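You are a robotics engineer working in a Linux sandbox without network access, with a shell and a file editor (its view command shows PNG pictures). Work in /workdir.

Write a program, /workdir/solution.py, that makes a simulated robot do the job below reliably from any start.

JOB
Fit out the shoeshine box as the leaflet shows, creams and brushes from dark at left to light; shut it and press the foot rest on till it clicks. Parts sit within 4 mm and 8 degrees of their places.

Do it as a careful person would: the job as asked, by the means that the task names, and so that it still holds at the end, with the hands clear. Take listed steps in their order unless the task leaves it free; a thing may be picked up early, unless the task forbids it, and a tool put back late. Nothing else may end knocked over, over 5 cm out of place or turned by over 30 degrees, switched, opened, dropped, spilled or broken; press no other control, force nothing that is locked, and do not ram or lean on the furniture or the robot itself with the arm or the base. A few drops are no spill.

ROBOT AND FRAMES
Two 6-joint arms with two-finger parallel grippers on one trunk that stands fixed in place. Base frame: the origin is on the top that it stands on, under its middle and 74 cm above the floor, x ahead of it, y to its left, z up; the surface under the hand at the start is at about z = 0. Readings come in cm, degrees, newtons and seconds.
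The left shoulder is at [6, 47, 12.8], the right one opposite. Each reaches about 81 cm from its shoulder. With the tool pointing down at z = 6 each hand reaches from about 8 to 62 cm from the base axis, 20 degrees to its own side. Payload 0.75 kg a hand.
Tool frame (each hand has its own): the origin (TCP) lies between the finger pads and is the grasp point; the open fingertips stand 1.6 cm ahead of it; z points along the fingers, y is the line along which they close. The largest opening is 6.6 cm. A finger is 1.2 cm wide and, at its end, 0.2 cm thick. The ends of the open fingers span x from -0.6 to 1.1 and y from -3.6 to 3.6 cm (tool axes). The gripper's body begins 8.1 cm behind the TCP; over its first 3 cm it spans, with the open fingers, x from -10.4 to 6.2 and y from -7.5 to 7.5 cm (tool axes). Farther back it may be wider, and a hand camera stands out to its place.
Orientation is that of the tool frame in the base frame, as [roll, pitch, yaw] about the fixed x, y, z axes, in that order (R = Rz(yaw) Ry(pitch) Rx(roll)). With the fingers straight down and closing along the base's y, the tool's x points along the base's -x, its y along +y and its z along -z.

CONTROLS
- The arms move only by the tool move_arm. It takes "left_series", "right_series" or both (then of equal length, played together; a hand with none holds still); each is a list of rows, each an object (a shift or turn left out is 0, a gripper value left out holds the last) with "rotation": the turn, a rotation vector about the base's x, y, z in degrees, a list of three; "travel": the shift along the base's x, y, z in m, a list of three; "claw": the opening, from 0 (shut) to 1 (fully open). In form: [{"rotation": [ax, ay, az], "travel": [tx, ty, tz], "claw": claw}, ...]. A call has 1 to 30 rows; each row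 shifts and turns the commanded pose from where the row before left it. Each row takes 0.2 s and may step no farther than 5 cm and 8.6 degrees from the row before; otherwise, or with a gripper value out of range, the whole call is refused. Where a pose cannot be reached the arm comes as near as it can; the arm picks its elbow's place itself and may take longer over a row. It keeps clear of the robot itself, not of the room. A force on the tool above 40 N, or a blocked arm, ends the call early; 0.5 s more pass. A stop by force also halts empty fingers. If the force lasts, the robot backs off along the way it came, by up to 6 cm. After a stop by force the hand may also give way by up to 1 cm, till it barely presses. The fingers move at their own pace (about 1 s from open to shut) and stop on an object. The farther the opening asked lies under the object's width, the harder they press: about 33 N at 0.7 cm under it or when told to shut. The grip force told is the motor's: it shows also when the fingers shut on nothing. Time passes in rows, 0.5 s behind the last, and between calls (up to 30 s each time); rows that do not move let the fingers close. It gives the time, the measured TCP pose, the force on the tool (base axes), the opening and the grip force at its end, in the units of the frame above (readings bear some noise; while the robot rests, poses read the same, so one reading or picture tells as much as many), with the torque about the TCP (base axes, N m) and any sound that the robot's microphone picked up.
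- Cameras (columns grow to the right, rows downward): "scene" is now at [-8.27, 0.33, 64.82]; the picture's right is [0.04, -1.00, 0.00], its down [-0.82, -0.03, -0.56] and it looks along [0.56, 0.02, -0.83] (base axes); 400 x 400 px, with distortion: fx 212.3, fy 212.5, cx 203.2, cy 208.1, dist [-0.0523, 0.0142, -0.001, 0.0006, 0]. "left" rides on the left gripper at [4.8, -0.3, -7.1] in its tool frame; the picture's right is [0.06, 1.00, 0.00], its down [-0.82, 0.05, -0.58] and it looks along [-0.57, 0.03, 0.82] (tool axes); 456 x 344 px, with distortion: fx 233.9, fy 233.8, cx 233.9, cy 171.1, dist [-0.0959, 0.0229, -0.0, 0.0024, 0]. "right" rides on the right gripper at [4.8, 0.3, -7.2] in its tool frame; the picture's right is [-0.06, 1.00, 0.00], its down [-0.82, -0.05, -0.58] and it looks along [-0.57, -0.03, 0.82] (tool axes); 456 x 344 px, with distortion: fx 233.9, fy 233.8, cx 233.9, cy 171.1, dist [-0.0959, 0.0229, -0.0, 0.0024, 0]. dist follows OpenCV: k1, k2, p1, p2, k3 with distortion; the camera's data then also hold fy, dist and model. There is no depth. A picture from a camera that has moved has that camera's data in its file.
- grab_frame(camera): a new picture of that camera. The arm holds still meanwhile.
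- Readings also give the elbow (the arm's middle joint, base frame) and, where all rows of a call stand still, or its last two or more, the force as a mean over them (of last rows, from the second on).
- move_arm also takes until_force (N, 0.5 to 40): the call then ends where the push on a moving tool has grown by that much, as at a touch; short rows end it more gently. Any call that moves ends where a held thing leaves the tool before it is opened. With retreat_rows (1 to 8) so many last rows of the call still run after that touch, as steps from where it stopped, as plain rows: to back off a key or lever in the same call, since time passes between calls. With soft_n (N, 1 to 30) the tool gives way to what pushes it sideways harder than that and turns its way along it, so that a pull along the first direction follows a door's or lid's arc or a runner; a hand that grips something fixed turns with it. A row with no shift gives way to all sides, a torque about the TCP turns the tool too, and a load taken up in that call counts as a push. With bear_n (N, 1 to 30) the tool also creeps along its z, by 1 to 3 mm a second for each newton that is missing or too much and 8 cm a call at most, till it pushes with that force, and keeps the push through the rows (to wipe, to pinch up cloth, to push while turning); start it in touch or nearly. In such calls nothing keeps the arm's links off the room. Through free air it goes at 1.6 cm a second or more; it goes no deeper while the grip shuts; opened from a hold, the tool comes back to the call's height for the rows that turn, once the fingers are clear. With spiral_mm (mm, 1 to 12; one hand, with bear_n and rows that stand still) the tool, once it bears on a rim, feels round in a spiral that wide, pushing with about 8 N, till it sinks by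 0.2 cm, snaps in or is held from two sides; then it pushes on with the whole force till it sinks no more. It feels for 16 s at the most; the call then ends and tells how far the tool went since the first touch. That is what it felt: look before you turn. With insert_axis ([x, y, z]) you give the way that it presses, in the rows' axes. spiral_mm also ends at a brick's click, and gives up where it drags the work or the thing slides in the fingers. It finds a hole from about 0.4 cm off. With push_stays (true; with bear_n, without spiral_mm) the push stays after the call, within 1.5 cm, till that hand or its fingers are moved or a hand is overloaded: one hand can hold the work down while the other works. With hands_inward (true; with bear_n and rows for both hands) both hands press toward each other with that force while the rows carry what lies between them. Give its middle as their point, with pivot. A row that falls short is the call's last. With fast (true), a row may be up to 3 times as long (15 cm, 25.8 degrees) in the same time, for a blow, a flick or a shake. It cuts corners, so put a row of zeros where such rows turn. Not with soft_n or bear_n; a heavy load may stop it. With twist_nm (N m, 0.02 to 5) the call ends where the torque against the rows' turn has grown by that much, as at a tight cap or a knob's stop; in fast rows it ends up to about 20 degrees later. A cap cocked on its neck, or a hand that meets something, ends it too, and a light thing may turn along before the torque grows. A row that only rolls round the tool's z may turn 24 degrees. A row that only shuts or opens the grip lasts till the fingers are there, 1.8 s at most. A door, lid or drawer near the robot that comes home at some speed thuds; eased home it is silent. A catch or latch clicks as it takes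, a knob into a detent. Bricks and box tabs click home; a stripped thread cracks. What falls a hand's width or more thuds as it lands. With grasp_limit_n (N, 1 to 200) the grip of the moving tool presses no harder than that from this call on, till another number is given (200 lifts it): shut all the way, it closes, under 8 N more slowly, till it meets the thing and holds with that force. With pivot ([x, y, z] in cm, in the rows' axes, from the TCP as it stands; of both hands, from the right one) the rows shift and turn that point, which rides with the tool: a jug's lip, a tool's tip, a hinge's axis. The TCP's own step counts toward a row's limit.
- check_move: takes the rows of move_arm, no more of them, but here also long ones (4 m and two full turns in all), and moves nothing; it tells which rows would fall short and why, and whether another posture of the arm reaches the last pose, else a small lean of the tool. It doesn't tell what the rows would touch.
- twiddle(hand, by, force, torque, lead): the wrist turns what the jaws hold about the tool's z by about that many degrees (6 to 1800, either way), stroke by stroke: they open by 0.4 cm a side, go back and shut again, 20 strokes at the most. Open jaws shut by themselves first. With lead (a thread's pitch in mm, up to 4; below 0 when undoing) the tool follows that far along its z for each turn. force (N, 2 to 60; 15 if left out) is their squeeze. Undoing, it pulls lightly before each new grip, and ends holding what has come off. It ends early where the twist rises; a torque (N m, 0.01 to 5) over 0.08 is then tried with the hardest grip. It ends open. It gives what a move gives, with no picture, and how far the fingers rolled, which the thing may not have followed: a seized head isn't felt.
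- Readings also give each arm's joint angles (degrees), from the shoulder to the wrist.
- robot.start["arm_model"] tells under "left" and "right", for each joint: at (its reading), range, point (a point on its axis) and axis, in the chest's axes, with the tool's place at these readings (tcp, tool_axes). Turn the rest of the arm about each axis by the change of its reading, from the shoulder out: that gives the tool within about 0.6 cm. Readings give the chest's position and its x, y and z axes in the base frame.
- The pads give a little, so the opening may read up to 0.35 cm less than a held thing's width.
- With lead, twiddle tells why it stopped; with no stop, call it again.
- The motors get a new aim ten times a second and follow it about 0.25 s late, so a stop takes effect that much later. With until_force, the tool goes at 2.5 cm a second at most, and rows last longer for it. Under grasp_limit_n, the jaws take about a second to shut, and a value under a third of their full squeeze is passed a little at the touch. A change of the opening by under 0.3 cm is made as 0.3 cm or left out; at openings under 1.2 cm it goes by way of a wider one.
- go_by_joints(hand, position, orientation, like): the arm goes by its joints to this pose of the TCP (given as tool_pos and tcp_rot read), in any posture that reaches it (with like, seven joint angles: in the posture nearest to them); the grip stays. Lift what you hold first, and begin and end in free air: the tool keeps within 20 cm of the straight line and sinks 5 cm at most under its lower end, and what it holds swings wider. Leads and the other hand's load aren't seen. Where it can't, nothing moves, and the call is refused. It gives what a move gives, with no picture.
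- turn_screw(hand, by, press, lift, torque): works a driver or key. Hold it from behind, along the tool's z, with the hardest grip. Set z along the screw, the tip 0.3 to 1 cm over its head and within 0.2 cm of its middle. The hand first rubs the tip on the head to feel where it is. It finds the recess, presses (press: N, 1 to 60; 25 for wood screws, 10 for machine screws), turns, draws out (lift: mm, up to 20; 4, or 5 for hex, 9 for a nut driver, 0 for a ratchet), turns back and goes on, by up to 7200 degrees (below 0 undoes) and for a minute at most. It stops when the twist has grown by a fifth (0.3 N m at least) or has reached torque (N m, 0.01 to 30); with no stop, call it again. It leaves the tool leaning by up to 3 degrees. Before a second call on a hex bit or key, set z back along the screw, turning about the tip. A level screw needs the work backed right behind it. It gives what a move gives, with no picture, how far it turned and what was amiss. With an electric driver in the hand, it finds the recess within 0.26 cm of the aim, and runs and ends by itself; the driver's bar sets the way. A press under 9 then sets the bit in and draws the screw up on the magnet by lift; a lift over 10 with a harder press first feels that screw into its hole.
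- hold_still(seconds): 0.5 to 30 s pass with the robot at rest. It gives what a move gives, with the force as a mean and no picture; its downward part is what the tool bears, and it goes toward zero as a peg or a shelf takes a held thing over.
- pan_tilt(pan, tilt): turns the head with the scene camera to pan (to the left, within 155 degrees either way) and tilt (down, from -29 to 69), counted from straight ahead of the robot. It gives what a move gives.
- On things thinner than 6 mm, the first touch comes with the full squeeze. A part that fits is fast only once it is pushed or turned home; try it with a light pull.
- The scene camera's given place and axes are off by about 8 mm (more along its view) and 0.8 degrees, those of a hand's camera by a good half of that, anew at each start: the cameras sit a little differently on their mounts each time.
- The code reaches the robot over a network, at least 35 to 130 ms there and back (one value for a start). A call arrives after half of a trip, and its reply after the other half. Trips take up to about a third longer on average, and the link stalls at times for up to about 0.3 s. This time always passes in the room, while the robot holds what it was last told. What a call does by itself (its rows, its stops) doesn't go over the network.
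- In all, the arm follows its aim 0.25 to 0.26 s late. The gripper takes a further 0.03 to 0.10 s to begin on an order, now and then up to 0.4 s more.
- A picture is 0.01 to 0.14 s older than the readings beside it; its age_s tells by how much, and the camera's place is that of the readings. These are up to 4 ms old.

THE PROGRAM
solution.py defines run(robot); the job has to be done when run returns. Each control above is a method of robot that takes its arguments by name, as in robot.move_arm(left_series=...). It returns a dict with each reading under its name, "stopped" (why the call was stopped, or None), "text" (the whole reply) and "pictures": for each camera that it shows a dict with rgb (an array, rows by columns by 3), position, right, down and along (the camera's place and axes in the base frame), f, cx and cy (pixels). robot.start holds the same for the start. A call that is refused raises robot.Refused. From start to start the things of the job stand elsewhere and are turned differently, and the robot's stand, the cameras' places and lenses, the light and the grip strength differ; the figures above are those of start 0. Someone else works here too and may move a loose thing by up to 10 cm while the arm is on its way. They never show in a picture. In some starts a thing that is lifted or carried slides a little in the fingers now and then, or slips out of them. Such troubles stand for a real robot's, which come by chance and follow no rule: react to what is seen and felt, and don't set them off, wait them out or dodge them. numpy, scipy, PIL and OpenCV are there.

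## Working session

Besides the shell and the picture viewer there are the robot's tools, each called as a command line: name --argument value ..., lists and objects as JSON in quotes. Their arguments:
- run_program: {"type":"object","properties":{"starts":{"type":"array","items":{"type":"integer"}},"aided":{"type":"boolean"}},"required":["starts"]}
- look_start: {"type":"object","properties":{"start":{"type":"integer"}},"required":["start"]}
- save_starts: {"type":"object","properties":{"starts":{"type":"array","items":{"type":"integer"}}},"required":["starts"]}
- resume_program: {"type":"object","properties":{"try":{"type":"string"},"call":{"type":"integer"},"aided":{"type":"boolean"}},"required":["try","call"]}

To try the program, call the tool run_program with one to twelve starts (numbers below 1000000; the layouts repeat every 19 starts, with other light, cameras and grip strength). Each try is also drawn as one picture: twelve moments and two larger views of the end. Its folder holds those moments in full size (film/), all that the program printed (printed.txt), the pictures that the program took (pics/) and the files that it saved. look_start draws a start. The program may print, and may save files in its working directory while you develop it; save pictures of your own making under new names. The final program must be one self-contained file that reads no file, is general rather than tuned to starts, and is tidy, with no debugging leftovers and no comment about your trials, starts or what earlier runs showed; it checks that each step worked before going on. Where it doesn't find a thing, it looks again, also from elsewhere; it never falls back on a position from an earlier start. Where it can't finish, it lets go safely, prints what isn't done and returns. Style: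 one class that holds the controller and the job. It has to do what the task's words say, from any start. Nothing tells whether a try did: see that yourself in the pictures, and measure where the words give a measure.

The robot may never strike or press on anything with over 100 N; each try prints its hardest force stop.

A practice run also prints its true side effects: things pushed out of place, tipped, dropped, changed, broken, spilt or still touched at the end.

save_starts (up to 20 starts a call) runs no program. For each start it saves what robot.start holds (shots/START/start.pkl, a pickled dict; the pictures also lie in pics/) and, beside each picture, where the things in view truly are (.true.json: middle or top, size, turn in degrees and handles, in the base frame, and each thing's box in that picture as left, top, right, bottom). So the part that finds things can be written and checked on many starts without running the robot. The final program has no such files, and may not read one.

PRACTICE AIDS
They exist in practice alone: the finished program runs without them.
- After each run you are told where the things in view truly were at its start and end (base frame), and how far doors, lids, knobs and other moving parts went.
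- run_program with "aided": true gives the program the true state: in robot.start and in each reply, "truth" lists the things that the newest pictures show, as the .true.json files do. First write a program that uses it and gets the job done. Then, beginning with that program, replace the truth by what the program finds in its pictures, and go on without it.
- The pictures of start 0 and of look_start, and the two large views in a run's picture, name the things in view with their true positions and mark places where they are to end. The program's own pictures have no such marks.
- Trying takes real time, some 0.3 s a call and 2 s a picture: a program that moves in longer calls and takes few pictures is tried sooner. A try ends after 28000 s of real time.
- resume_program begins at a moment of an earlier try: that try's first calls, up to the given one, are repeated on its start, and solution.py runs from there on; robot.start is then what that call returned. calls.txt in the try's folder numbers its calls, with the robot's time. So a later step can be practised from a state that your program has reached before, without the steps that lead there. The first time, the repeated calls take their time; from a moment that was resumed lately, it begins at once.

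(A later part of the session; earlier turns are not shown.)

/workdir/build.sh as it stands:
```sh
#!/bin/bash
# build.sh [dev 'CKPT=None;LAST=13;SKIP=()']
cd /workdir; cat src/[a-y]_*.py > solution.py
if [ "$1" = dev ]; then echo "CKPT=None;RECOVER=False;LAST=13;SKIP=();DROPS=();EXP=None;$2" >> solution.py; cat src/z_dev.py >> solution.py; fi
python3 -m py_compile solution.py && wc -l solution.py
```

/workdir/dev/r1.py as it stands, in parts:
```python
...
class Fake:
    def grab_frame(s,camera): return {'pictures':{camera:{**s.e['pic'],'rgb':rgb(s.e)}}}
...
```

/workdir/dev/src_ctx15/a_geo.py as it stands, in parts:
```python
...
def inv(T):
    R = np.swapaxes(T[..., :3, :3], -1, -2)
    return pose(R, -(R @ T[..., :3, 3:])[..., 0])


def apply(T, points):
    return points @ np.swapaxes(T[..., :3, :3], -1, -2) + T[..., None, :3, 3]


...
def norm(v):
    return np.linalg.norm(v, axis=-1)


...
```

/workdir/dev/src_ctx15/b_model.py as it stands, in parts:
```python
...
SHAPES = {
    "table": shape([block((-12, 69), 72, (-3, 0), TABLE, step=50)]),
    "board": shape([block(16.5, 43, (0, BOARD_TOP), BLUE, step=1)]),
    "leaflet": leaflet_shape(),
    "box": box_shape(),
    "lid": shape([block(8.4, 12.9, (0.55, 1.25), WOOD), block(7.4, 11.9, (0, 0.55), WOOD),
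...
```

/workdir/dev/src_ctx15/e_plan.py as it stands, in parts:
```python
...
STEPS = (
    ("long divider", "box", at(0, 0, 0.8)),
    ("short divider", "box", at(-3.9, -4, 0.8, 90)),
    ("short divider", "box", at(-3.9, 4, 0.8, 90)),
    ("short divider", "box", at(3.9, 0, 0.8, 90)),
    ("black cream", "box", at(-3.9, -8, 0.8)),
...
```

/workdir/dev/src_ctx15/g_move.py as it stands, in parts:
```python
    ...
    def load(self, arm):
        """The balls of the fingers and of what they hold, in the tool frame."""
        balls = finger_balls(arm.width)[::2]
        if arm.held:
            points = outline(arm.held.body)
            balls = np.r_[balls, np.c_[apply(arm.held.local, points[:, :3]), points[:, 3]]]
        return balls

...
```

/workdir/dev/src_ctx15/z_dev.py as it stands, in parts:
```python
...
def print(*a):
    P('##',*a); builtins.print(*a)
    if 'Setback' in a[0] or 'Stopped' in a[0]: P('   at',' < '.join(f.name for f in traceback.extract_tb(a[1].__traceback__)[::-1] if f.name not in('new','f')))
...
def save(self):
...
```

View /workdir/runs/033_start102/film.png

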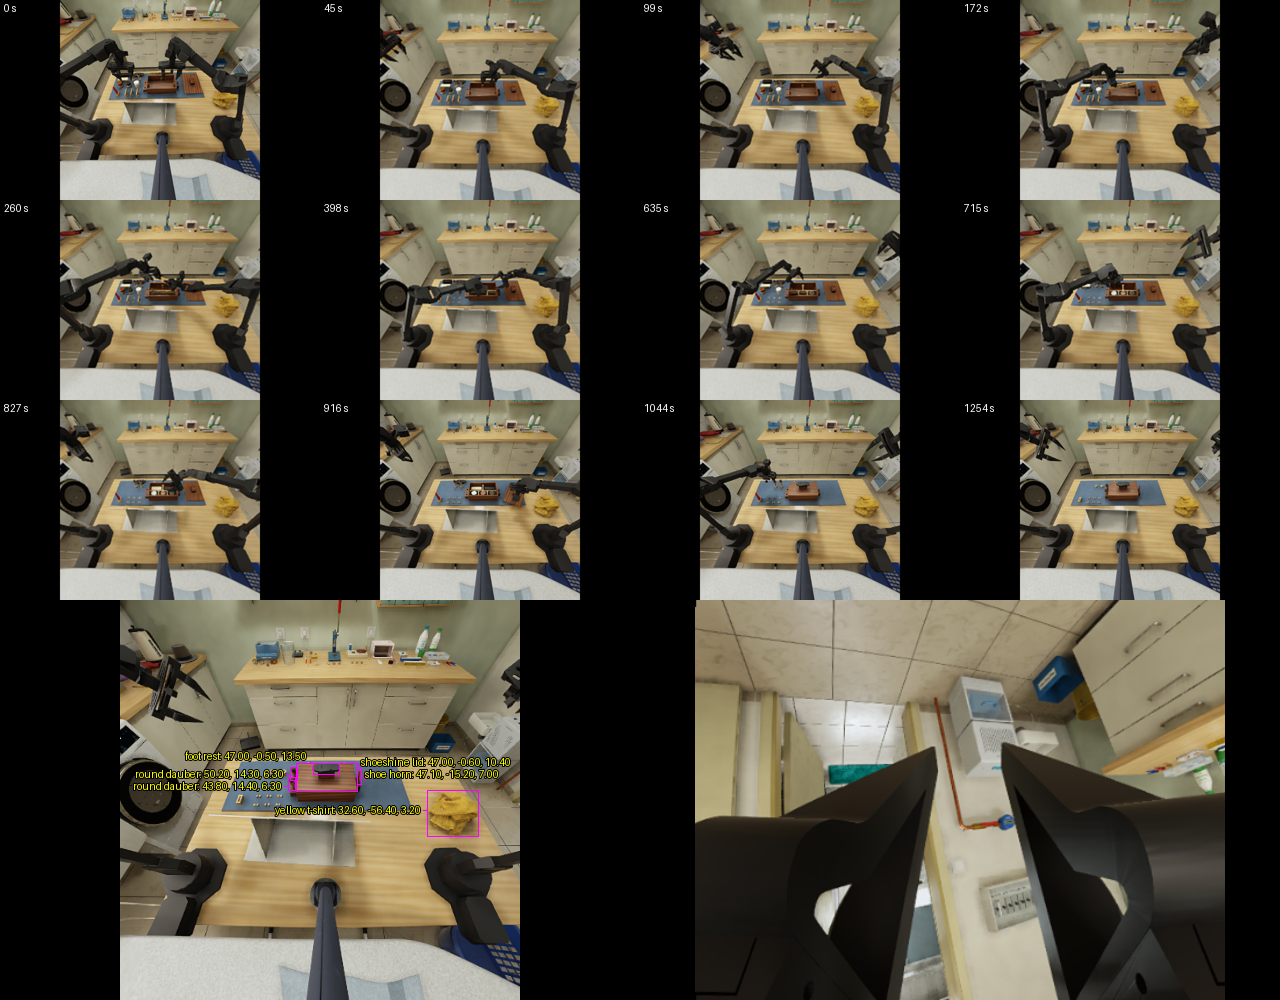

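```bash
cd /workdir && awk '$2>830 && $2<930' runs/033_start102/calls.txt | tr '\n' ';' | cut -c1-2500; echo; cat src/f_job.py
```

```text
472 832.5 s move_arm;473 832.5 s grab_frame;474 832.9 s grab_frame;475 834.7 s move_arm;476 834.8 s grab_frame;477 836.5 s move_arm;478 837.6 s move_arm;479 839.4 s move_arm;480 839.5 s grab_frame;481 849.4 s move_arm;482 851.8 s move_arm;483 854.2 s move_arm;484 855.2 s move_arm;485 857.5 s move_arm;486 862.6 s move_arm;487 862.6 s grab_frame;488 864.0 s move_arm;489 868.0 s move_arm;490 868.2 s grab_frame;491 878.0 s move_arm;492 878.8 s move_arm;493 878.8 s grab_frame;494 891.7 s move_arm;495 894.7 s move_arm;496 894.8 s grab_frame;497 905.4 s move_arm;498 912.0 s move_arm;499 916.2 s move_arm;500 916.2 s grab_frame;501 916.6 s grab_frame;502 918.3 s move_arm;503 918.4 s grab_frame;504 920.1 s move_arm;505 921.0 s move_arm;506 921.7 s move_arm;507 922.5 s move_arm;508 923.7 s move_arm;509 925.5 s move_arm;510 925.6 s grab_frame;



# ------------------------------------------------------------- the controller

PLAY = 0.7 * np.array([0.25, 0.85, 0.7, 0.2, 0.3, 0.25])  # how far friction holds each joint back
ARM_DOUBT = (1, 1, 1, 3, 3, 3, 1)  # the offsets of the six joints, and the sag
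DRIFT = 0.12 ** 2 * np.array([0.3, 0.5, 0.5, 1, 1, 1, 0.1])  # the variance that a long move adds to these
MOUNT_DOUBT = (0.3, 0.3, 0.55, 0.45, 0.45, 0.45)
HEAD_DOUBT = (0.6, 0.6, 0.9, 0.7, 0.7, 0.7)
PARKED = np.array([0, -5, 72, 0, 85, 0])
LAID_OUT = at(yaw=45)  # things are at first taken to stand upright, with a yaw between -45 and 135
GAZES = ((0, 56), (0, 66), (0, 44), (30, 56), (-30, 56))
SLIDES = 1.2 * np.array([0 * X, X, -X, Z, -Z])  # where a part that has slid is looked for, in the tool frame
PUSH = 1.1  # how far the hand is commanded beyond a touch while it feels a part in
SWING = 0.02  # a part held off its middle lands nearer to the hand by this share of its overhang
SETBACKS = 8  # for one step, before the job is given up


def sag(arm, q):
    """How hard the hand's weight pulls on each joint."""
    heights = links(arm, q[..., None, :] + 0.01 * np.eye(7, 6, -1))[2][..., 2, 3]
    return (heights[..., :1] - heights[..., 1:]) / 0.01


def tool_reading(reply, name):
    rotation = Rotation.from_euler("xyz", reply[name + "_tcp_rot"], degrees=True)
    return pose(rotation.as_matrix(), reply[name + "_tool_pos"])


def arm_at_start(start, name):
    """An arm's geometry, its state and its camera's given mount."""
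    arm = arm_geometry(start["arm_model"][name], np.array(start["chest position"]))
    arm.name, arm.held, arm.width = name, None, start[name + "_gripper_width"]
    arm.reading = arm.command = solve(arm, tool_reading(start, name))
    arm.lead, arm.side, arm.adrift = np.zeros(6), np.zeros(6), True
    arm.lens = camera(start["pictures"][name])
    arm.mount = inv(tool_reading(start, name)) @ arm.lens.given
    return arm


def foot_corners(body):
    return body.half * np.array([(1, 1, 0), (-1, 1, 0), (1, -1, 0), (-1, -1, 0)])


def has_slid(thing, planned, slack=1.0):
    return norm(twist(at(*-PINCH) @ thing.local @ inv(planned) @ at(*PINCH)) / (0.5, 0.5, 0.5, 4, 4, 4)) > slack


def in_hand(thing, slide, swing, rock=0.0):
    """The covariance of a held part's pose: it may slide and swing between the pads, and rock if it is round."""
    rock += 0.3 * swing * (thing.body.solids[0].form == "drum")
    return spread((slide, 0.06 * rock, slide, rock, swing, rock), inv(thing.local) @ at(*PINCH))


class ShoeshineJob:
    """Keeps track of the scene, moves the arms and works through the leaflet's steps.

    Whatever goes wrong raises a RuntimeError; the hands then draw back, the scene is
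    looked over again, and the step goes on from where things are."""

    def __init__(self, robot):
        self.robot, self.random = robot, np.random.default_rng(0)
        self.done, self.setbacks, self.clicked = set(), 0, False
        self.inspections = [range(LID_STEP), range(LID_STEP, len(STEPS))]
        self.troubles = (RuntimeError, ValueError, LookupError, robot.Refused)
        self.moved, self.posts, self.last_seen, self.reached_for, self.surveyed = set(), [], None, None, False
        self.arms = [arm_at_start(robot.start, name) for name in HANDS]
        self.arms[0].other, self.arms[1].other = self.arms[::-1]
        self.clear_filter()

    # ------------------------------------------------------------ the filter

    def clear_filter(self):
        """Know nothing but the robot's own figures and the table."""
        self.covariance, self.nodes, self.things = np.zeros((0, 0)), [], []
        for arm in self.arms:
            arm.index, arm.errors = self.extend(np.diag(np.square(ARM_DOUBT))), np.zeros(7)
            arm.eye = self.add_node(arm, arm.mount, spread(MOUNT_DOUBT), name=arm.name)
            self.refresh(arm)
        given = camera(self.robot.start["pictures"]["scene"]).given
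        self.head = self.add_node(None, given, spread(HEAD_DOUBT), name="scene", given=given)
        self.add_thing("table", SHAPES["table"], at(), np.zeros((6, 6)))

    def extend(self, covariance):
        size = len(self.covariance)
        self.covariance = block_diag(self.covariance, covariance)
        return slice(size, len(self.covariance))

    def add_node(self, parent, local, covariance, **fields):
        """A frame whose uncertain pose is given in its parent's frame."""
        node = SimpleNamespace(parent=parent, local=local, index=self.extend(covariance), **fields)
        self.nodes.append(node)
        return node

    def add_thing(self, kind, body, local, covariance):
        """A thing that was lost comes back as the same frame, so what sits on it comes along."""
        lost = [node for node in self.nodes if getattr(node, "kind", None) == kind and node.lost]
        thing = lost[0] if lost else self.add_node(None, local, covariance, kind=kind)
        thing.body, thing.step, thing.lost, thing.sure = body, None, False, kind not in WANTED
        thing.misses, thing.votes, thing.quality = 0, 0.0, None
        self.things.append(thing)
        return thing

    def forget(self, thing):
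        """A thing is not where it was thought to be, and has to be found again."""
        thing.parent, thing.local = None, self.place_of(thing)
        self.last_seen = apply(thing.local, thing.body.centre)[0]
        self.things = [other for other in self.things if other is not thing]
        self.done.discard(thing.step)
        thing.lost = True

    def thing(self, kind):
        for thing in self.things:
            if thing.kind == kind:
                return thing
        raise RuntimeError(f"the {kind} is not to be seen")

    def missing(self):
        return list(WANTED - Counter(thing.kind for thing in self.things))

    def in_doubt(self):
        """The kinds of things that are missing, unsure or moved; with a part in hand, only the large ones."""
        kinds = {*self.missing(), *(thing.kind for thing in self.things if not thing.sure), *self.moved}
        return sorted(kinds & set(LARGE if any(arm.held for arm in self.arms) else WANTED))

    def offsets(self, arm, q):
        return arm.errors[:6] + arm.errors[6] * sag(arm, q)

    def refresh(self, arm):
        """Where the arm truly is, and how that depends on its errors."""
        arm.angles = arm.reading + self.offsets(arm, arm.reading)
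        arm.upper_pose, arm.fore_pose, arm.pose = links(arm, arm.angles)
        moved = links(arm, arm.angles + 0.001 * np.eye(6))[2] @ inv(arm.pose)
        rates = np.array([twist(T) for T in moved]).T / 0.001
        arm.slopes = np.c_[rates, rates @ sag(arm, arm.reading)]

    def note(self, arm, tool):
        """Take in a new reading of the tool's pose; the offsets drift as the joints move."""
        reading = solve(arm, tool)
        self.loosen(arm, np.diag(DRIFT * min(norm(reading - arm.reading) / 60, 1)))
        arm.reading = reading
        self.refresh(arm)

    def is_arm(self, node):
        return any(node is arm for arm in self.arms)

    def place_of(self, node):
        if node is None:
            return at()
        return node.pose if self.is_arm(node) else self.place_of(node.parent) @ node.local

    def slopes(self, node):
        """How a frame moves, in the base frame, with the filter's errors."""
        if node is None:
            return np.zeros((6, len(self.covariance)))
        H = self.slopes(None if self.is_arm(node) else node.parent)
        H[:, node.index] = node.slopes if self.is_arm(node) else adjoint(self.place_of(node))
        return H

    def relative_slopes(self, node, other):
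        return adjoint(inv(self.place_of(node))) @ (self.slopes(node) - self.slopes(other))

    def reset(self, thing, parent, local, covariance):
        thing.parent, thing.local = parent, local
        self.covariance[thing.index] = self.covariance[:, thing.index] = 0
        self.covariance[thing.index, thing.index] = covariance

    def loosen(self, thing, covariance):
        self.covariance[thing.index, thing.index] += covariance

    def update(self, H, root, u, information):
        change, self.covariance = learnt(self.covariance, H, root, u, information)
        for node in self.nodes:
            node.local = node.local @ motion(change[node.index])
        for arm in self.arms:
            arm.errors = arm.errors + change[arm.index]
            self.refresh(arm)

    # ---------------------------------------------------------------- seeing

    def bodies(self, *without):
        return [(t.body, self.place_of(t)) for t in self.things if all(t is not w for w in without)]

    def arm_bodies(self, arm, grown=0.0):
        return [(fingers_shape(round(arm.width, 1), grown), arm.pose), (link_shape(PALM, 3 * grown), arm.pose),
                (link_shape(FOREARM, 6 * grown), arm.fore_pose),
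                (link_shape(UPPER_ARM, 6 * grown), arm.upper_pose)]

    def robot_in_view(self, eye):
        return [item for arm in self.arms
                for item in (self.arm_bodies(arm, 0.06)[:1] if arm.eye is eye else self.arm_bodies(arm, 0.25))]

    def scenery(self, eye, *without):
        """All that a camera may see, in its own frame."""
        return seen_from(self.place_of(eye), self.bodies(*without) + self.robot_in_view(eye))

    def stray(self, thing):
        """The covariance of what may have happened to a thing unnoticed."""
        if self.is_arm(thing.parent):
            return in_hand(thing, 0.6, 9)
        if thing.parent and HANDLING[thing.kind].gate:
            return spread((0.15, 0.15, 1.0, 4, 1.5, 1), at(*thing.body.centre))
        doubt = (0.4, 0.4, 1.0, 4, 4, 4) if thing.parent else (0.9, 0.9, 0.02, 0.1, 0.1, 3)
        return lying(thing.body, self.place_of(thing), doubt)

    def mishaps(self, thing):
        """Poses far from the expected one: a held part may have swung, a seated one may have stuck."""
        if self.is_arm(thing.parent):
            return at(*PINCH) @ pose(turn(1, np.outer((1, -1), (20, 40, 60, 80)).ravel())) @ at(*-PINCH) @ thing.local
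        return shifted(thing.local, np.outer((2, 4), Z)) if thing.parent else []

    def fit_to(self, cam, eye, thing, others, extra=0):
        """Fit a thing to a picture within its doubt; a fit far beyond that has no merit."""
        H, T = self.relative_slopes(thing, eye), inv(self.place_of(eye)) @ self.place_of(thing)
        blur = 0.012 + (0.003 if eye is self.head else 0.0012) * norm(apply(T, thing.body.centre)[0])
        noise = spread([blur] * 3 + [np.degrees(blur / norm(thing.body.half))] * 3, at(*thing.body.centre))
        fit = align(cam, thing.body, T, H @ self.covariance @ H.T + noise + extra, others)
        if fit:
            fit.slopes, fit.start, fit.leap = H, thing.local, fit.u @ fit.u
            fit.merit = fit.quality * (fit.leap < 25)
        return fit

    def wide_fit(self, cam, eye, thing, others, starts, bar, gain):
        """The best fit from some poses with much doubt, if it beats a bar and its colours gain this much."""
        expected, fits = thing.local, []
        for start in starts:
            thing.local = start
            fits.append(self.fit_to(cam, eye, thing, others, self.stray(thing)))
        thing.local = expected
        fit = max((f for f in fits if f and f.amount > 10), key=lambda f: f.merit - 0.01 * f.leap, default=None)
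        if not fit or fit.merit - 0.01 * fit.leap < bar:
            return None
        old, new = (evidence(cam, thing.body, T, others).gain
                    for T in (inv(self.place_of(eye)) @ self.place_of(thing), fit.pose))
        return fit if new > old + gain else None

    def may_wander(self, thing, eye):
        """Whether a thing is loose and this camera could tell where it went.

        Only the head sees all the leaflet, and a hand that holds a part sees too little beside it."""
        if eye is not self.head and (thing.kind == "leaflet" or eye.parent.held):
            return False
        return thing.parent is None and thing.kind != "board"

    def measure(self, cam, eye, thing, keen=False):
        """Learn from a thing's fit, searching more widely if it is poor; its quality is None if little shows.

        Held and seated parts are searched for most widely in a keen look, one that is taken for their sake."""
        others, held = self.scenery(eye, thing), self.is_arm(thing.parent)
        fit, searches = self.fit_to(cam, eye, thing, others), []
        merit, shows = (fit.merit, fit.amount > 10) if fit else (0.0, False)
        if keen and held or shows and merit < 0.42 and (keen or self.may_wander(thing, eye)):
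            starts = (thing.local, *(self.mishaps(thing) if keen and merit < 0.42 else ()))
            searches.append((starts, max(0.44, merit + 0.1) if keen else max(0.55, merit + 0.2), -0.15))
        if held and shows and merit < 0.62 and eye is not self.head:
            searches.append((shifted(thing.local, SLIDES), max(0.48, merit + 0.1), 0.3))
        wider = filter(None, (self.wide_fit(cam, eye, thing, others, *search) for search in searches))
        if best := max(wider, key=lambda each: each.merit, default=None):
            fit, merit, thing.local = best, best.merit, best.start
            self.loosen(thing, self.stray(thing))
        if merit > 0.33:
            self.update(fit.slopes, fit.root, fit.u, fit.information)
        thing.quality = merit * (merit > 0.33) if fit and fit.amount > 8 else None

    def look(self, eye, last=None, keen=False):
        """Take a picture and measure all things in it, the surest first and the one that matters last."""
        cam = camera(self.robot.grab_frame(camera=eye.name)["pictures"][eye.name])
        if eye is self.head:
            eye.local, eye.given = cam.given @ inv(eye.given) @ eye.local, cam.given
        else:
            self.note(eye.parent, cam.given @ inv(eye.parent.mount))
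        balance(cam, self.scenery(eye))
        for thing in sorted(self.things[1:], key=lambda t: (t is last, t.kind != "box", -norm(t.body.half))):
            self.measure(cam, eye, thing, keen and thing is last)
        for thing in [thing for thing in self.things if thing.kind in WANTED and self.may_wander(thing, eye)]:
            if thing.quality == 0:
                self.question(cam, eye, thing)
            elif thing.quality and not thing.sure and eye is not self.head:
                self.confirm(cam, eye, thing)
        return cam

    def question(self, cam, eye, thing):
        """A loose thing does not fit the picture: see whether it stands elsewhere or is gone."""
        view, T, others = self.place_of(eye), self.place_of(thing), self.scenery(eye, thing)
        here = evidence(cam, thing.body, inv(view) @ T, others)
        if here.pixels < 60 or here.share < 0.2:
            return

        def ground(points, margin):
            return np.where(norm(points[:, :2] - T[:2, 3]) < 14 + margin, 0, -np.inf)

        rests = shifted(T, -T[:3, 3] * (1, 1, 0))[None]
        fit = find(sight(cam, view, others), thing.body, rests, ground)
        if convincing(fit, thing.kind):
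            if apart(thing.body, T, fit.rest) > 1.5:
                self.moved.add(thing.kind)
                thing.sure, thing.votes = False, 0.0
            self.adopt(eye, thing, fit)
        elif here.gain < -0.3:
            thing.sure = False

    def adopt(self, eye, thing, fit):
        """Put a thing where a search has found it; of ways round that look alike, it keeps its former one."""
        flip = flip_toward(thing.body, fit.rest, self.place_of(thing), self.whim(np.zeros(4)))
        rest = fit.rest @ flip
        tilt = 0.08 if rest[2, 2] > 0.999 else 2
        self.reset(thing, None, rest, lying(thing.body, rest, (4, 4, tilt / 4, tilt, tilt, 15)))
        H, slack = self.relative_slopes(thing, eye), 0.1 + 0.015 * norm(thing.body.half)
        root = np.linalg.cholesky(H @ self.covariance @ H.T + spread([slack] * 3 + [1.5] * 3, at(*thing.body.centre)))
        error = twist(inv(rest) @ fit.place @ flip)
        self.update(H, root, np.linalg.solve(root, error), 1e3 * np.eye(6))

    def ground(self, kinds):
        """A function for the height of the topmost of these things under points."""
        floors = [(t.body.solids[0], self.place_of(t)) for t in self.things if t.kind in kinds]

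        def heights(points, margin):
            levels = np.full(len(points), -np.inf)
            for floor, T in floors:
                over = (np.abs(apply(inv(T), points) - floor.centre)[:, :2] < floor.half[:2] + margin).all(1)
                levels[over] = np.maximum(levels[over], T[2, 3] + floor.centre[2] + floor.half[2])
            return levels
        return heights

    def sought(self, kind):
        """The body, the attitudes and the ground with which a missing thing is searched for."""
        if kind in ("board", "leaflet") or kind == "box" and self.surveyed:
            return SHAPES[kind], at()[None], self.ground(["table"] + ["board"] * (kind == "box"))
        if self.surveyed:
            return SHAPES[kind], rests_of(kind), self.ground(("table", "board", "box", "lid"))
        body = shape(SHAPES[kind].solids + STANDS[kind].solids) if kind in STANDS else SHAPES[kind]
        return body, at()[None], self.ground(["board"])

    def spot(self, cam, eye, kinds):
        """Search a picture for missing things; the best explanations are taken first."""
        while kinds := [kind for kind in kinds if kind in self.missing()]:
            seen = sight(cam, self.place_of(eye), self.scenery(eye))
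            wants = {kind: self.sought(kind) for kind in kinds}
            fits = {kind: find(seen, *wants[kind]) for kind in kinds}
            kinds = sorted((k for k in kinds if convincing(fits[k], k)), key=lambda k: -fits[k].score)
            for kind in kinds:
                body, fit = wants[kind][0], fits[kind]
                if kind == kinds[0] or evidence(cam, body, fit.pose, self.scenery(eye)).gain > 0.7 * fit.seen.gain:
                    self.adopt(eye, self.add_thing(kind, body, LAID_OUT, np.zeros((6, 6))), fit)

    def spot_again(self, pictures, eye):
        """Search the latest pictures together for missing things; gives a place worth another look, if any."""
        while self.missing():
            sights = [sight(cam, view, seen_from(view, self.bodies() + robot)) for cam, view, robot in pictures]
            fits = [(fit, kind) for kind in self.missing()
                    if (fit := find_together(sights, *self.sought(kind))) and fit.promising]
            if not fits:
                break
            fit, kind = max(fits, key=lambda each: each[0].score)
            if not fit.sure or fit.views < 3:
                return apply(fit.place, SHAPES[kind].centre)[0]
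            thing = self.add_thing(kind, SHAPES[kind], LAID_OUT, np.zeros((6, 6)))
            self.adopt(eye, thing, fit)
            thing.sure = True
        return None

    def confirm(self, cam, eye, thing):
        """Judge a thing by a further picture, also the other way round."""
        seen = SimpleNamespace(cam=cam, view=self.place_of(eye), others=self.scenery(eye, thing))
        T = self.place_of(thing)
        fit, two_ways = judge(seen, thing.body, T), apart(thing.body, T, turned_round(thing.body, T)) > 0.6
        turned = two_ways and judge(seen, thing.body, turned_round(thing.body, T))
        if fit and turned:
            thing.votes += fit.score - turned.score
            if thing.votes < 0:
                thing.votes, fit = -thing.votes, turned
                self.adopt(eye, thing, fit)
        thing.sure = convincing(fit, thing.kind, 0.6) and (not two_ways or thing.votes > 0.1 * fit.score)

    def check_mount(self, arm, cam):
        """The open fingers show where the camera sits on the hand; of several fits, the darkest outline counts."""
        fingers, fits = fingers_shape(round(arm.width, 2), sections=2), []
        H = -adjoint(inv(arm.pose)) @ (self.slopes(arm.eye) - self.slopes(arm))
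        covariance = H @ self.covariance @ H.T + spread([0.02] * 3 + [0.1] * 3)
        doubt = np.sqrt(np.diag(self.covariance)[arm.eye.index][:3])
        shifts = 1.3 * doubt * np.array(spots(*[(0, -1, 1)] * 3))[:27 if norm(doubt) > 0.3 else 1]
        for mount in arm.eye.local @ pose(position=shifts):
            fit = align(cam, fingers, inv(mount), covariance, [])
            if fit and fit.quality > 0.3:
                shift = norm((mount - arm.eye.local)[:3, 3])
                fits.append((darkness(cam, fingers, fit.pose) - 0.01 * shift, mount, fit))
        if fits:
            _, arm.eye.local, fit = max(fits, key=lambda each: each[0])
            self.update(H, fit.root, fit.u, fit.information)

    def go_and_see(self, target, last=None):
        """Bring a free hand's camera high over a point, not where it has just been, and take a picture."""
        obstacles = self.bodies() + [(OVER_BOARD, self.place_of(self.thing("board")))]
        best = (np.inf, None, None)
        for arm in (arm for arm in self.arms if not arm.held):
            tools = viewpoints(arm.eye.local, target, (23, 28), (10, 25, 40)).reshape(-1, 4, 4)
            costs = (reach_cost(arm, [tools], WIDEST, obstacles, (1.5, 4)) + self.random.uniform(0, 0.6, len(tools))
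                     + 0.003 * norm(solve(arm, tools) - PARKED)
                     + sum(np.exp(-(norm(tools[:, :3, 3] - post) / 12) ** 2) for post in self.posts[-3:]))
            best = min(best, (costs.min(), arm, tools[costs.argmin()]), key=lambda option: option[0])
        if best[1] is None:
            return self.look(self.head, last, keen=True), self.head
        _, arm, tool = best
        self.posts.append(tool[:3, 3])
        self.park(arm.other)
        self.set_opening(arm, WIDEST)
        self.travel(arm, solve(arm, tool))
        return self.look(arm.eye, last, keen=True), arm.eye

    def overview(self):
        """Find the large things with the head's camera, turning the head if need be."""
        for thing in [thing for thing in self.things if thing.kind == "leaflet" and not thing.sure]:
            self.forget(thing)
        for pan, tilt in 2 * GAZES:
            if not set(LARGE[:2]) & set(self.missing()):
                return
            self.robot.pan_tilt(pan=pan, tilt=tilt)
            cam = self.look(self.head)
            for kind in LARGE:
                if kind == "board" or "board" not in self.missing():
                    self.spot(cam, self.head, [kind])
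            for thing in self.things[:0:-1]:
                self.measure(cam, self.head, thing)
                thing.sure |= thing.kind in LARGE[:2]
        raise RuntimeError("the board or the leaflet is not to be seen")

    def search_points(self):
        """Where to look for missing things: near the last sight first, then all over the board."""
        board = self.place_of(self.thing("board"))[:3, 3]
        points = [board + (x, y, 2) for x, y in ((0, 27), (0, -24), (3, 0), (9, 22), (9, -8), (-8, 25), (-8, -5))]
        if self.last_seen is not None:
            near = self.last_seen * (1, 1, 0) + np.array([(0, 0, 2), (0, 10, 2), (0, -10, 2), (9, 0, 2), (-9, 0, 2)])
            points = [*near, *points, *(board + (x, y, 0) for x in (-20, 10) for y in (-42, -15, 15, 45))]
        return points

    def take_stock(self):
        """Look around until all things are found, and each is borne out by further pictures."""
        self.overview()
        points, pictures, hint, hints = self.search_points(), [], None, 0
        for count in range(2 * len(points) + 12):
            self.overview()
            self.moved.clear()
            if not self.in_doubt():
                return
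            unsure = [thing for thing in self.things if not thing.sure and thing.kind in self.in_doubt()]
            doubted = unsure[0] if unsure and (count >= 3 or self.surveyed or not self.missing()) else None
            if doubted:
                target = apply(self.place_of(doubted), doubted.body.centre)[0]
            elif hint is not None and hints < 4:
                target, hints = hint, hints + 1
            else:
                target, points, hints = points[0], points[1:] + points[:1], 0
            cam, eye = self.go_and_see(target, doubted)
            if doubted and not doubted.sure:
                doubted.misses += 1
                if doubted.misses > (2 if doubted.quality else 0):
                    self.forget(doubted)
                    points = self.search_points() if self.surveyed else points
            if self.surveyed:
                pictures = pictures[-3:] + [(cam, self.place_of(eye), self.robot_in_view(eye))]
                hint = self.spot_again(pictures, eye)
            else:
                misfits = [thing.kind for thing in self.things if thing.quality == 0 and thing.kind != "leaflet"]
                if (len(misfits) > 2 or "box" in misfits) and self.setbacks < SETBACKS / 2:
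                    raise RuntimeError("the pictures do not agree on: " + ", ".join(misfits))
                if eye.parent:
                    self.check_mount(eye.parent, cam)
                self.spot(cam, eye, list(WANTED))
        raise RuntimeError("not found: " + ", ".join(self.in_doubt()))

    def survey(self):
        """Find everything for the first time; from then on a stand is a thing of its own."""
        self.clear_filter()
        for arm in self.arms:
            self.check_mount(arm, arm.lens)
        self.take_stock()
        for thing in [thing for thing in self.things if thing.kind in STANDS]:
            thing.body = SHAPES[thing.kind]
            self.add_thing("stand", STANDS[thing.kind], thing.local, spread((0.15, 0.15, 0.02, 0.1, 0.1, 0.5)))
        self.surveyed, self.setbacks = True, 0

    def check_scene(self):
        if self.in_doubt():
            raise RuntimeError("not where it was: " + ", ".join(self.in_doubt()))
```

```bash
cd /workdir && python3 - <<'E'
from PIL import Image
import glob
fs=[f for n in (487,490,493,496) for f in glob.glob(f'runs/033_start102/pics/{n}_*.png')]
print(fs)
im=Image.new('RGB',(912*2,688*2))
for i,f in enumerate(fs): im.paste(Image.open(f).resize((912,688),Image.LANCZOS),(i%2*912,i//2*688))
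im.save('pics/m.png')
E
```

```text
['runs/033_start102/pics/490_left.png']
```

View /workdir/pics/m.png

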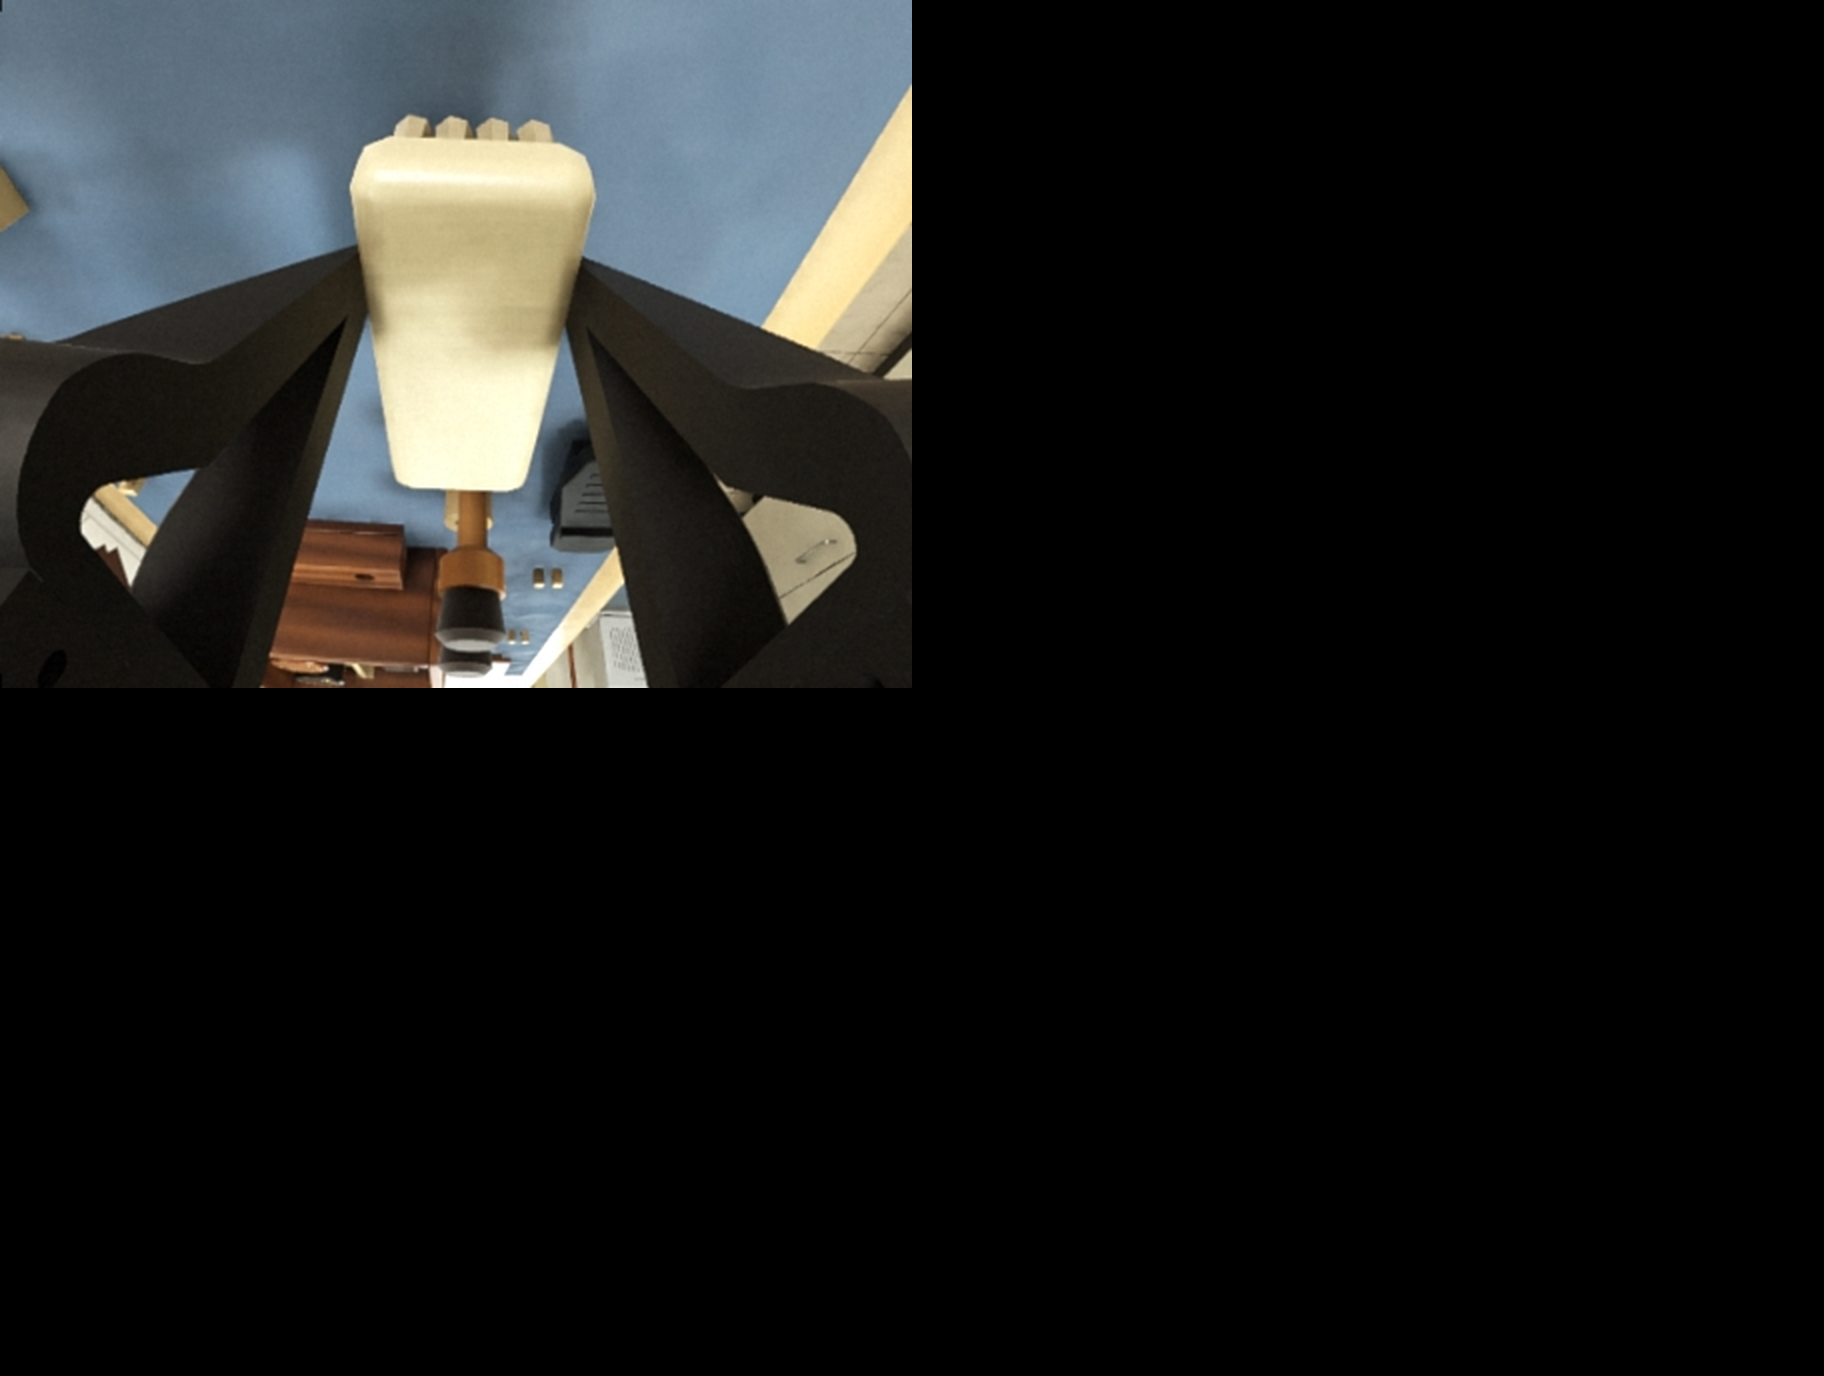

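```bash
cd /workdir && cat > dev/pc.py <<'E'
# pictures of a try by call number: pc.py RUNDIR CALL,CALL [crop]
import sys,glob
from PIL import Image
def pics(d):
    calls=[l.split() for l in open(d+'/calls.txt')]
    g=[(int(c[0]),float(c[1])) for c in calls if c[3]=='grab_frame']
    fs=sorted((f for f in glob.glob(d+'/pics/*.png') if not f.split('/')[-1].startswith('000_')),key=lambda f:int(f.split('/')[-1].split('_')[0]))
    return g,fs
if __name__=='__main__':
    g,fs=pics(sys.argv[1]); print(len(g),len(fs))
    m={n:f for (n,t),f in zip(g,fs)}
    sel=[m[int(n)] for n in sys.argv[2].split(',')]; print(sel)
    im=Image.new('RGB',(912*min(2,len(sel)),688*((len(sel)+1)//2)))
    for i,f in enumerate(sel): im.paste(Image.open(f).resize((912,688),Image.LANCZOS),(i%2*912,i//2*688))
    im.save('pics/m.png')
E
python3 dev/pc.py runs/033_start102 493,496
```

```text
261 261
['runs/033_start102/pics/538_right.png', 'runs/033_start102/pics/541_right.png']
```

View /workdir/pics/m.png

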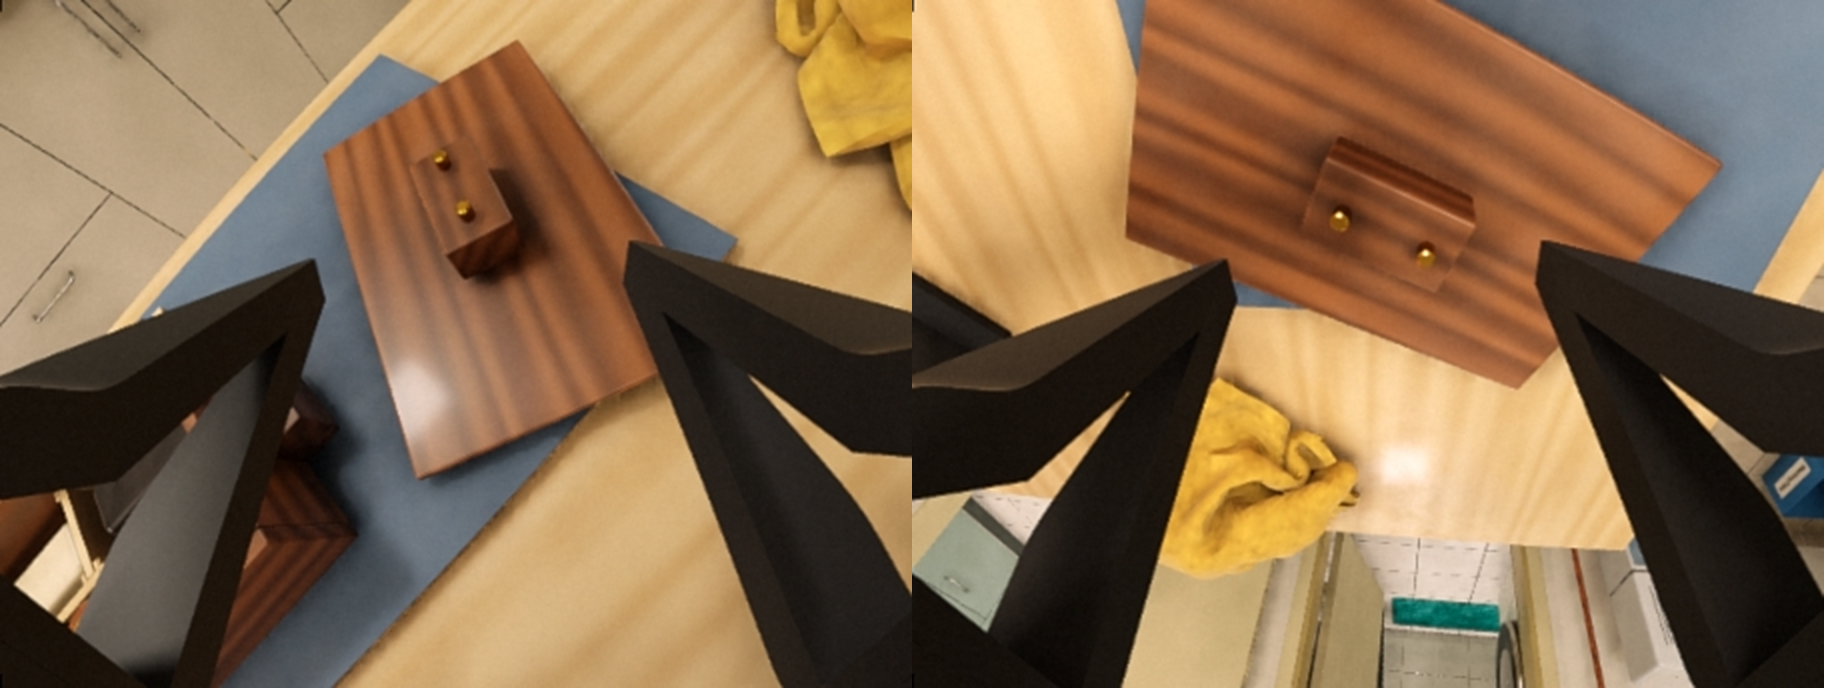

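```bash
cd /workdir && cat > dev/stub.py <<'E'
def run(robot):
    robot.grab_frame(camera="scene")
E
cp dev/stub.py solution.py
```

```text
(no output)
```

resume_program --try "runs/033_start102" --call 496 --aided false

```text
start 102: the program ran to its end; ended at 895 s after 1 calls; force stops 0; side effects: none; picture: runs/034_start102/film.png
truly, at the start (base frame, cm): long divider middle [63.0, -1.0, 2.9], turned 90.0 degrees; short divider middle [39.0, 21.0, 2.9], turned 90.0 degrees; short divider middle [39.0, 26.0, 2.9], turned 90.0 degrees; short divider middle [39.0, 31.0, 2.9], turned 90.0 degrees; black shoe cream middle [49.0, 30.5, 3.5], turned 90.0 degrees; brown shoe cream middle [49.0, 38.5, 3.5], turned 90.0 degrees; white shoe cream middle [49.0, 22.5, 3.5], turned 90.0 degrees; black shine brush middle [63.2, 37.5, 2.6], turned 90.0 degrees; cream shine brush middle [56.0, 37.5, 2.6], turned 90.0 degrees; round dauber middle [56.5, 21.0, 5.5], turned 90.0 degrees; round dauber middle [56.5, 27.0, 5.5], turned 90.0 degrees; shoe horn middle [39.0, 39.0, 6.2], turned 90.0 degrees; shoeshine lid middle [50.5, -29.8, 3.7], turned 180.0 degrees; foot rest middle [63.3, 23.1, 2.3], turned 90.0 degrees; shoeshine box middle [47.0, -0.2, 4.6], turned 90.0 degrees; shoeshine box leaflet middle [20.3, 9.5, 13.3], turned 87.0 degrees
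truly, at the end (base frame, cm): long divider middle [47.0, -0.6, 3.7], turned 90.0 degrees; short divider middle [43.1, 3.4, 3.7], turned 90.0 degrees; short divider middle [43.1, -4.5, 3.7], turned 89.0 degrees; short divider middle [50.9, -0.5, 3.7], turned 90.0 degrees; black shoe cream middle [43.2, -8.6, 4.3], turned -130.0 degrees; brown shoe cream middle [43.2, -0.6, 4.3], turned 72.0 degrees; white shoe cream middle [43.2, 7.5, 4.3], turned -139.0 degrees; black shine brush middle [50.9, -6.7, 3.4], turned 88.0 degrees; cream shine brush middle [50.9, 5.6, 3.4], turned 90.0 degrees; round dauber middle [56.5, 21.0, 5.5], turned 90.0 degrees; round dauber middle [56.5, 27.0, 5.5], turned 90.0 degrees; shoe horn middle [39.0, 39.0, 6.2], turned 90.0 degrees; shoeshine lid middle [46.2, -31.1, 3.7], turned -24.0 degrees; foot rest middle [63.3, 23.1, 2.3], turned 90.0 degrees; shoeshine box middle [47.0, -0.2, 4.6], turned 90.0 degrees; yellow t-shirt middle [32.6, -56.4, 3.2], its own corners (two of the hem, then the upper outer ends) [[41.4, -55.6, 0.2], [34.1, -56.9, 0.1], [28.1, -46.6, 0.1], [38.5, -64.0, 0.1]], the middle of its top edge [23.9, -54.1, 0.2], 22% lying open
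```

```bash
cd /workdir && ./build.sh >/dev/null; cat dev/rp.py; cat > dev/z1.py <<'E'
# estimated height of seated dividers over time
from rp import *
run=sys.argv[1]
for d in sorted(glob.glob(f'/workdir/runs/{run}_start*')):
    s=int(d.split('start')[1]); L=load(run,s); last={}
    for e in L:
        B=[t[2] for t in e['things'] if t[0]=='box']
        if not B: continue
        for t in e['things']:
            if 'divider' not in t[0]: continue
            for st,(k,sup,pl) in enumerate(STEPS[:4]):
                if k==t[0] and e['step']>st:
                    o=apply(inv(B[0]@pl)@t[2],SHAPES[k].centre)[0]-SHAPES[k].centre
                    if norm(o)<1.5:
                        if abs(o[2]-last.get(st,0))>.12: print(s,'n',e['n'],'step',e['step'],e['eye'],'div',st,'z %.2f->%.2f'%(last.get(st,0),o[2]),o.round(2),'q',t[3] and round(t[3],2),'dist %.0f'%norm(e['C'][:3,3]-t[2][:3,3]), 'dir',(inv(B[0]@pl)@e['C'])[:3,3].round(0))
                        last[st]=o[2]
    print(s,'end',{k:round(v,2) for k,v in last.items()})
E
cd dev && python3 z1.py 032
```

```text
exec(open('/workdir/dev/lib.py').read())
from pv import load,rgb
ALL={**SHAPES,**{'+'+k:v for k,v in STANDS.items()}}
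def unname(n): return STANDS[n[1:]] if n[0]=='+' else shape(SHAPES[n[1:]].solids+STANDS[n[1:]].solids) if n[0]=='*' else SHAPES[n]
def restore(run,s,n):
    job=ShoeshineJob.__new__(ShoeshineJob); job.__dict__=pickle.load(open(f'/workdir/runs/{run}_start{s}/ckpt{n}.pkl','rb'))
    for t in job.nodes:
        if hasattr(t,'body'): t.body=unname(t.body)
    return job
def moves(run,s): return pickle.load(open(f'/workdir/runs/{run}_start{s}/moves.pkl','rb'))
def entry(run,s,n,_c={}):
    if (run,s) not in _c: _c[run,s]=load(run,s)
    return min(_c[run,s],key=lambda e:abs(e['n']-n))
def entry_cam(e): return camera({**e['pic'],'rgb':rgb(e)})
def entry_items(e,without=()):
    W=inv(e['C']); items=[(unname(b),T) for i,(k,b,T,f) in enumerate(e['things']) if i not in without]
    for n,(q,w,P,F,U,*_) in zip(HANDS,e['arms']):
        g=.06 if n==e['eye'] else .25
        b=[(fingers_shape(round(w,1),g),P),(link_shape(PALM,3*g),P),(link_shape(FOREARM,6*g),F),(link_shape(UPPER_ARM,6*g),U)]
        items+=b[:1] if n==e['eye'] else b
    return [(b,W@T) for b,T in items]
def overlay(e,kinds,box=None,sc=2,gamma=1.0):
    cam=entry_cam(e); pts=[]
    for i,(k,b,T,q) in enumerate(e['things']):
        if k in kinds: pts.append((trace(cam,unname(b),inv(e['C'])@T,entry_items(e,[i])).pixel,(0,255,0)))
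    im=(255*(rgb(e)/255.)**gamma).astype(np.uint8)
    return crop(im,*(box or (0,0,im.shape[1],im.shape[0])),sc,0,pts)
NAMES={'black brush':'black shine brush','cream brush':'cream shine brush','black cream':'black shoe cream','brown cream':'brown shoe cream','white cream':'white shoe cream','long divider':'long divider','lid':'shoeshine lid','foot rest':'foot rest','shoe horn':'shoe horn','dauber':'round dauber','short divider':'short divider'}
def true_boxes(L):
    """true box pose per entry (carried on from the last sight)"""
    B=at(47,-.5,.9); out=[]
    for e in L:
        T={t['name']:t for t in e['truth'] or []}
        if 'shoeshine box' in T: t=T['shoeshine box']; B=at(*t['centre'][:2],.9,t['yaw']-90)@at(0,-.3)
        elif 'long divider' in T and abs(T['long divider']['centre'][2]-3.7)<.05: t=T['long divider']; B=at(*t['centre'][:2],.9,t['yaw']-90)
        out.append(B)
    return out
def est(e,kind): return [(i,T,q) for i,(k,b,T,q) in enumerate(e['things']) if k==kind]
77 n 161 step 2 scene div 1 z 0.00->0.14 [-0.07  0.03  0.14] q None dist 80 dir [ 4. 50. 63.]
77 n 449 step 8 right div 2 z 0.08->0.41 [ 0.01 -0.07  0.41] q 0.41 dist 37 dir [-29.  -0.  25.]
77 end {0: np.float64(0.12), 1: np.float64(0.07), 2: np.float64(0.38), 3: np.float64(0.07)}
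81 n 218 step 3 scene div 2 z 0.00->0.12 [ 0.   -0.01  0.12] q None dist 82 dir [-4. 53. 63.]
81 end {0: np.float64(0.13), 1: np.float64(0.09), 2: np.float64(0.09), 3: np.float64(0.04)}
86 n 212 step 3 scene div 2 z 0.00->0.12 [ 0.03 -0.01  0.12] q None dist 82 dir [-4. 51. 64.]
86 n 304 step 4 scene div 3 z 0.00->0.12 [ 0.02 -0.02  0.12] q None dist 87 dir [ 0. 59. 64.]
86 n 523 step 8 left div 1 z 0.08->0.23 [0.02 0.01 0.23] q 0.65 dist 27 dir [ 8. 10. 24.]
86 end {0: np.float64(0.08), 1: np.float64(0.05), 2: np.float64(0.08), 3: np.float64(0.01)}
87 n 463 step 8 right div 3 z 0.07->-0.18 [-0.02  0.03 -0.18] q 0.42 dist 36 dir [-23.  13.  24.]
87 end {0: np.float64(0.06), 1: np.float64(0.07), 2: np.float64(0.06), 3: np.float64(-0.05)}
88 n 468 step 8 right div 3 z 0.08->-0.12 [-0.06 -0.   -0.12] q 0.42 dist 36 dir [-25.   7.  25.]
88 n 468 step 8 right div 2 z 0.08->0.45 [ 0.03 -0.02  0.45] q 0.5 dist 38 dir [-29.  -1.  25.]
88 end {0: np.float64(0.09), 1: np.float64(0.09), 2: np.float64(0.33), 3: np.float64(-0.05)}
89 n 532 step 9 right div 3 z 0.09->-0.03 [-0.12  0.01 -0.03] q 0.53 dist 44 dir [-33.  19.  22.]
89 end {0: np.float64(0.14), 1: np.float64(0.08), 2: np.float64(0.06), 3: np.float64(-0.04)}
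90 end {0: np.float64(0.07), 1: np.float64(0.06), 2: np.float64(0.07), 3: np.float64(-0.02)}
91 n 436 step 8 right div 0 z 0.08->0.41 [ 0.1  -0.06  0.41] q 0.49 dist 33 dir [-17. -13.  25.]
91 end {0: np.float64(0.45), 1: np.float64(0.11), 2: np.float64(0.08), 3: np.float64(0.1)}
```

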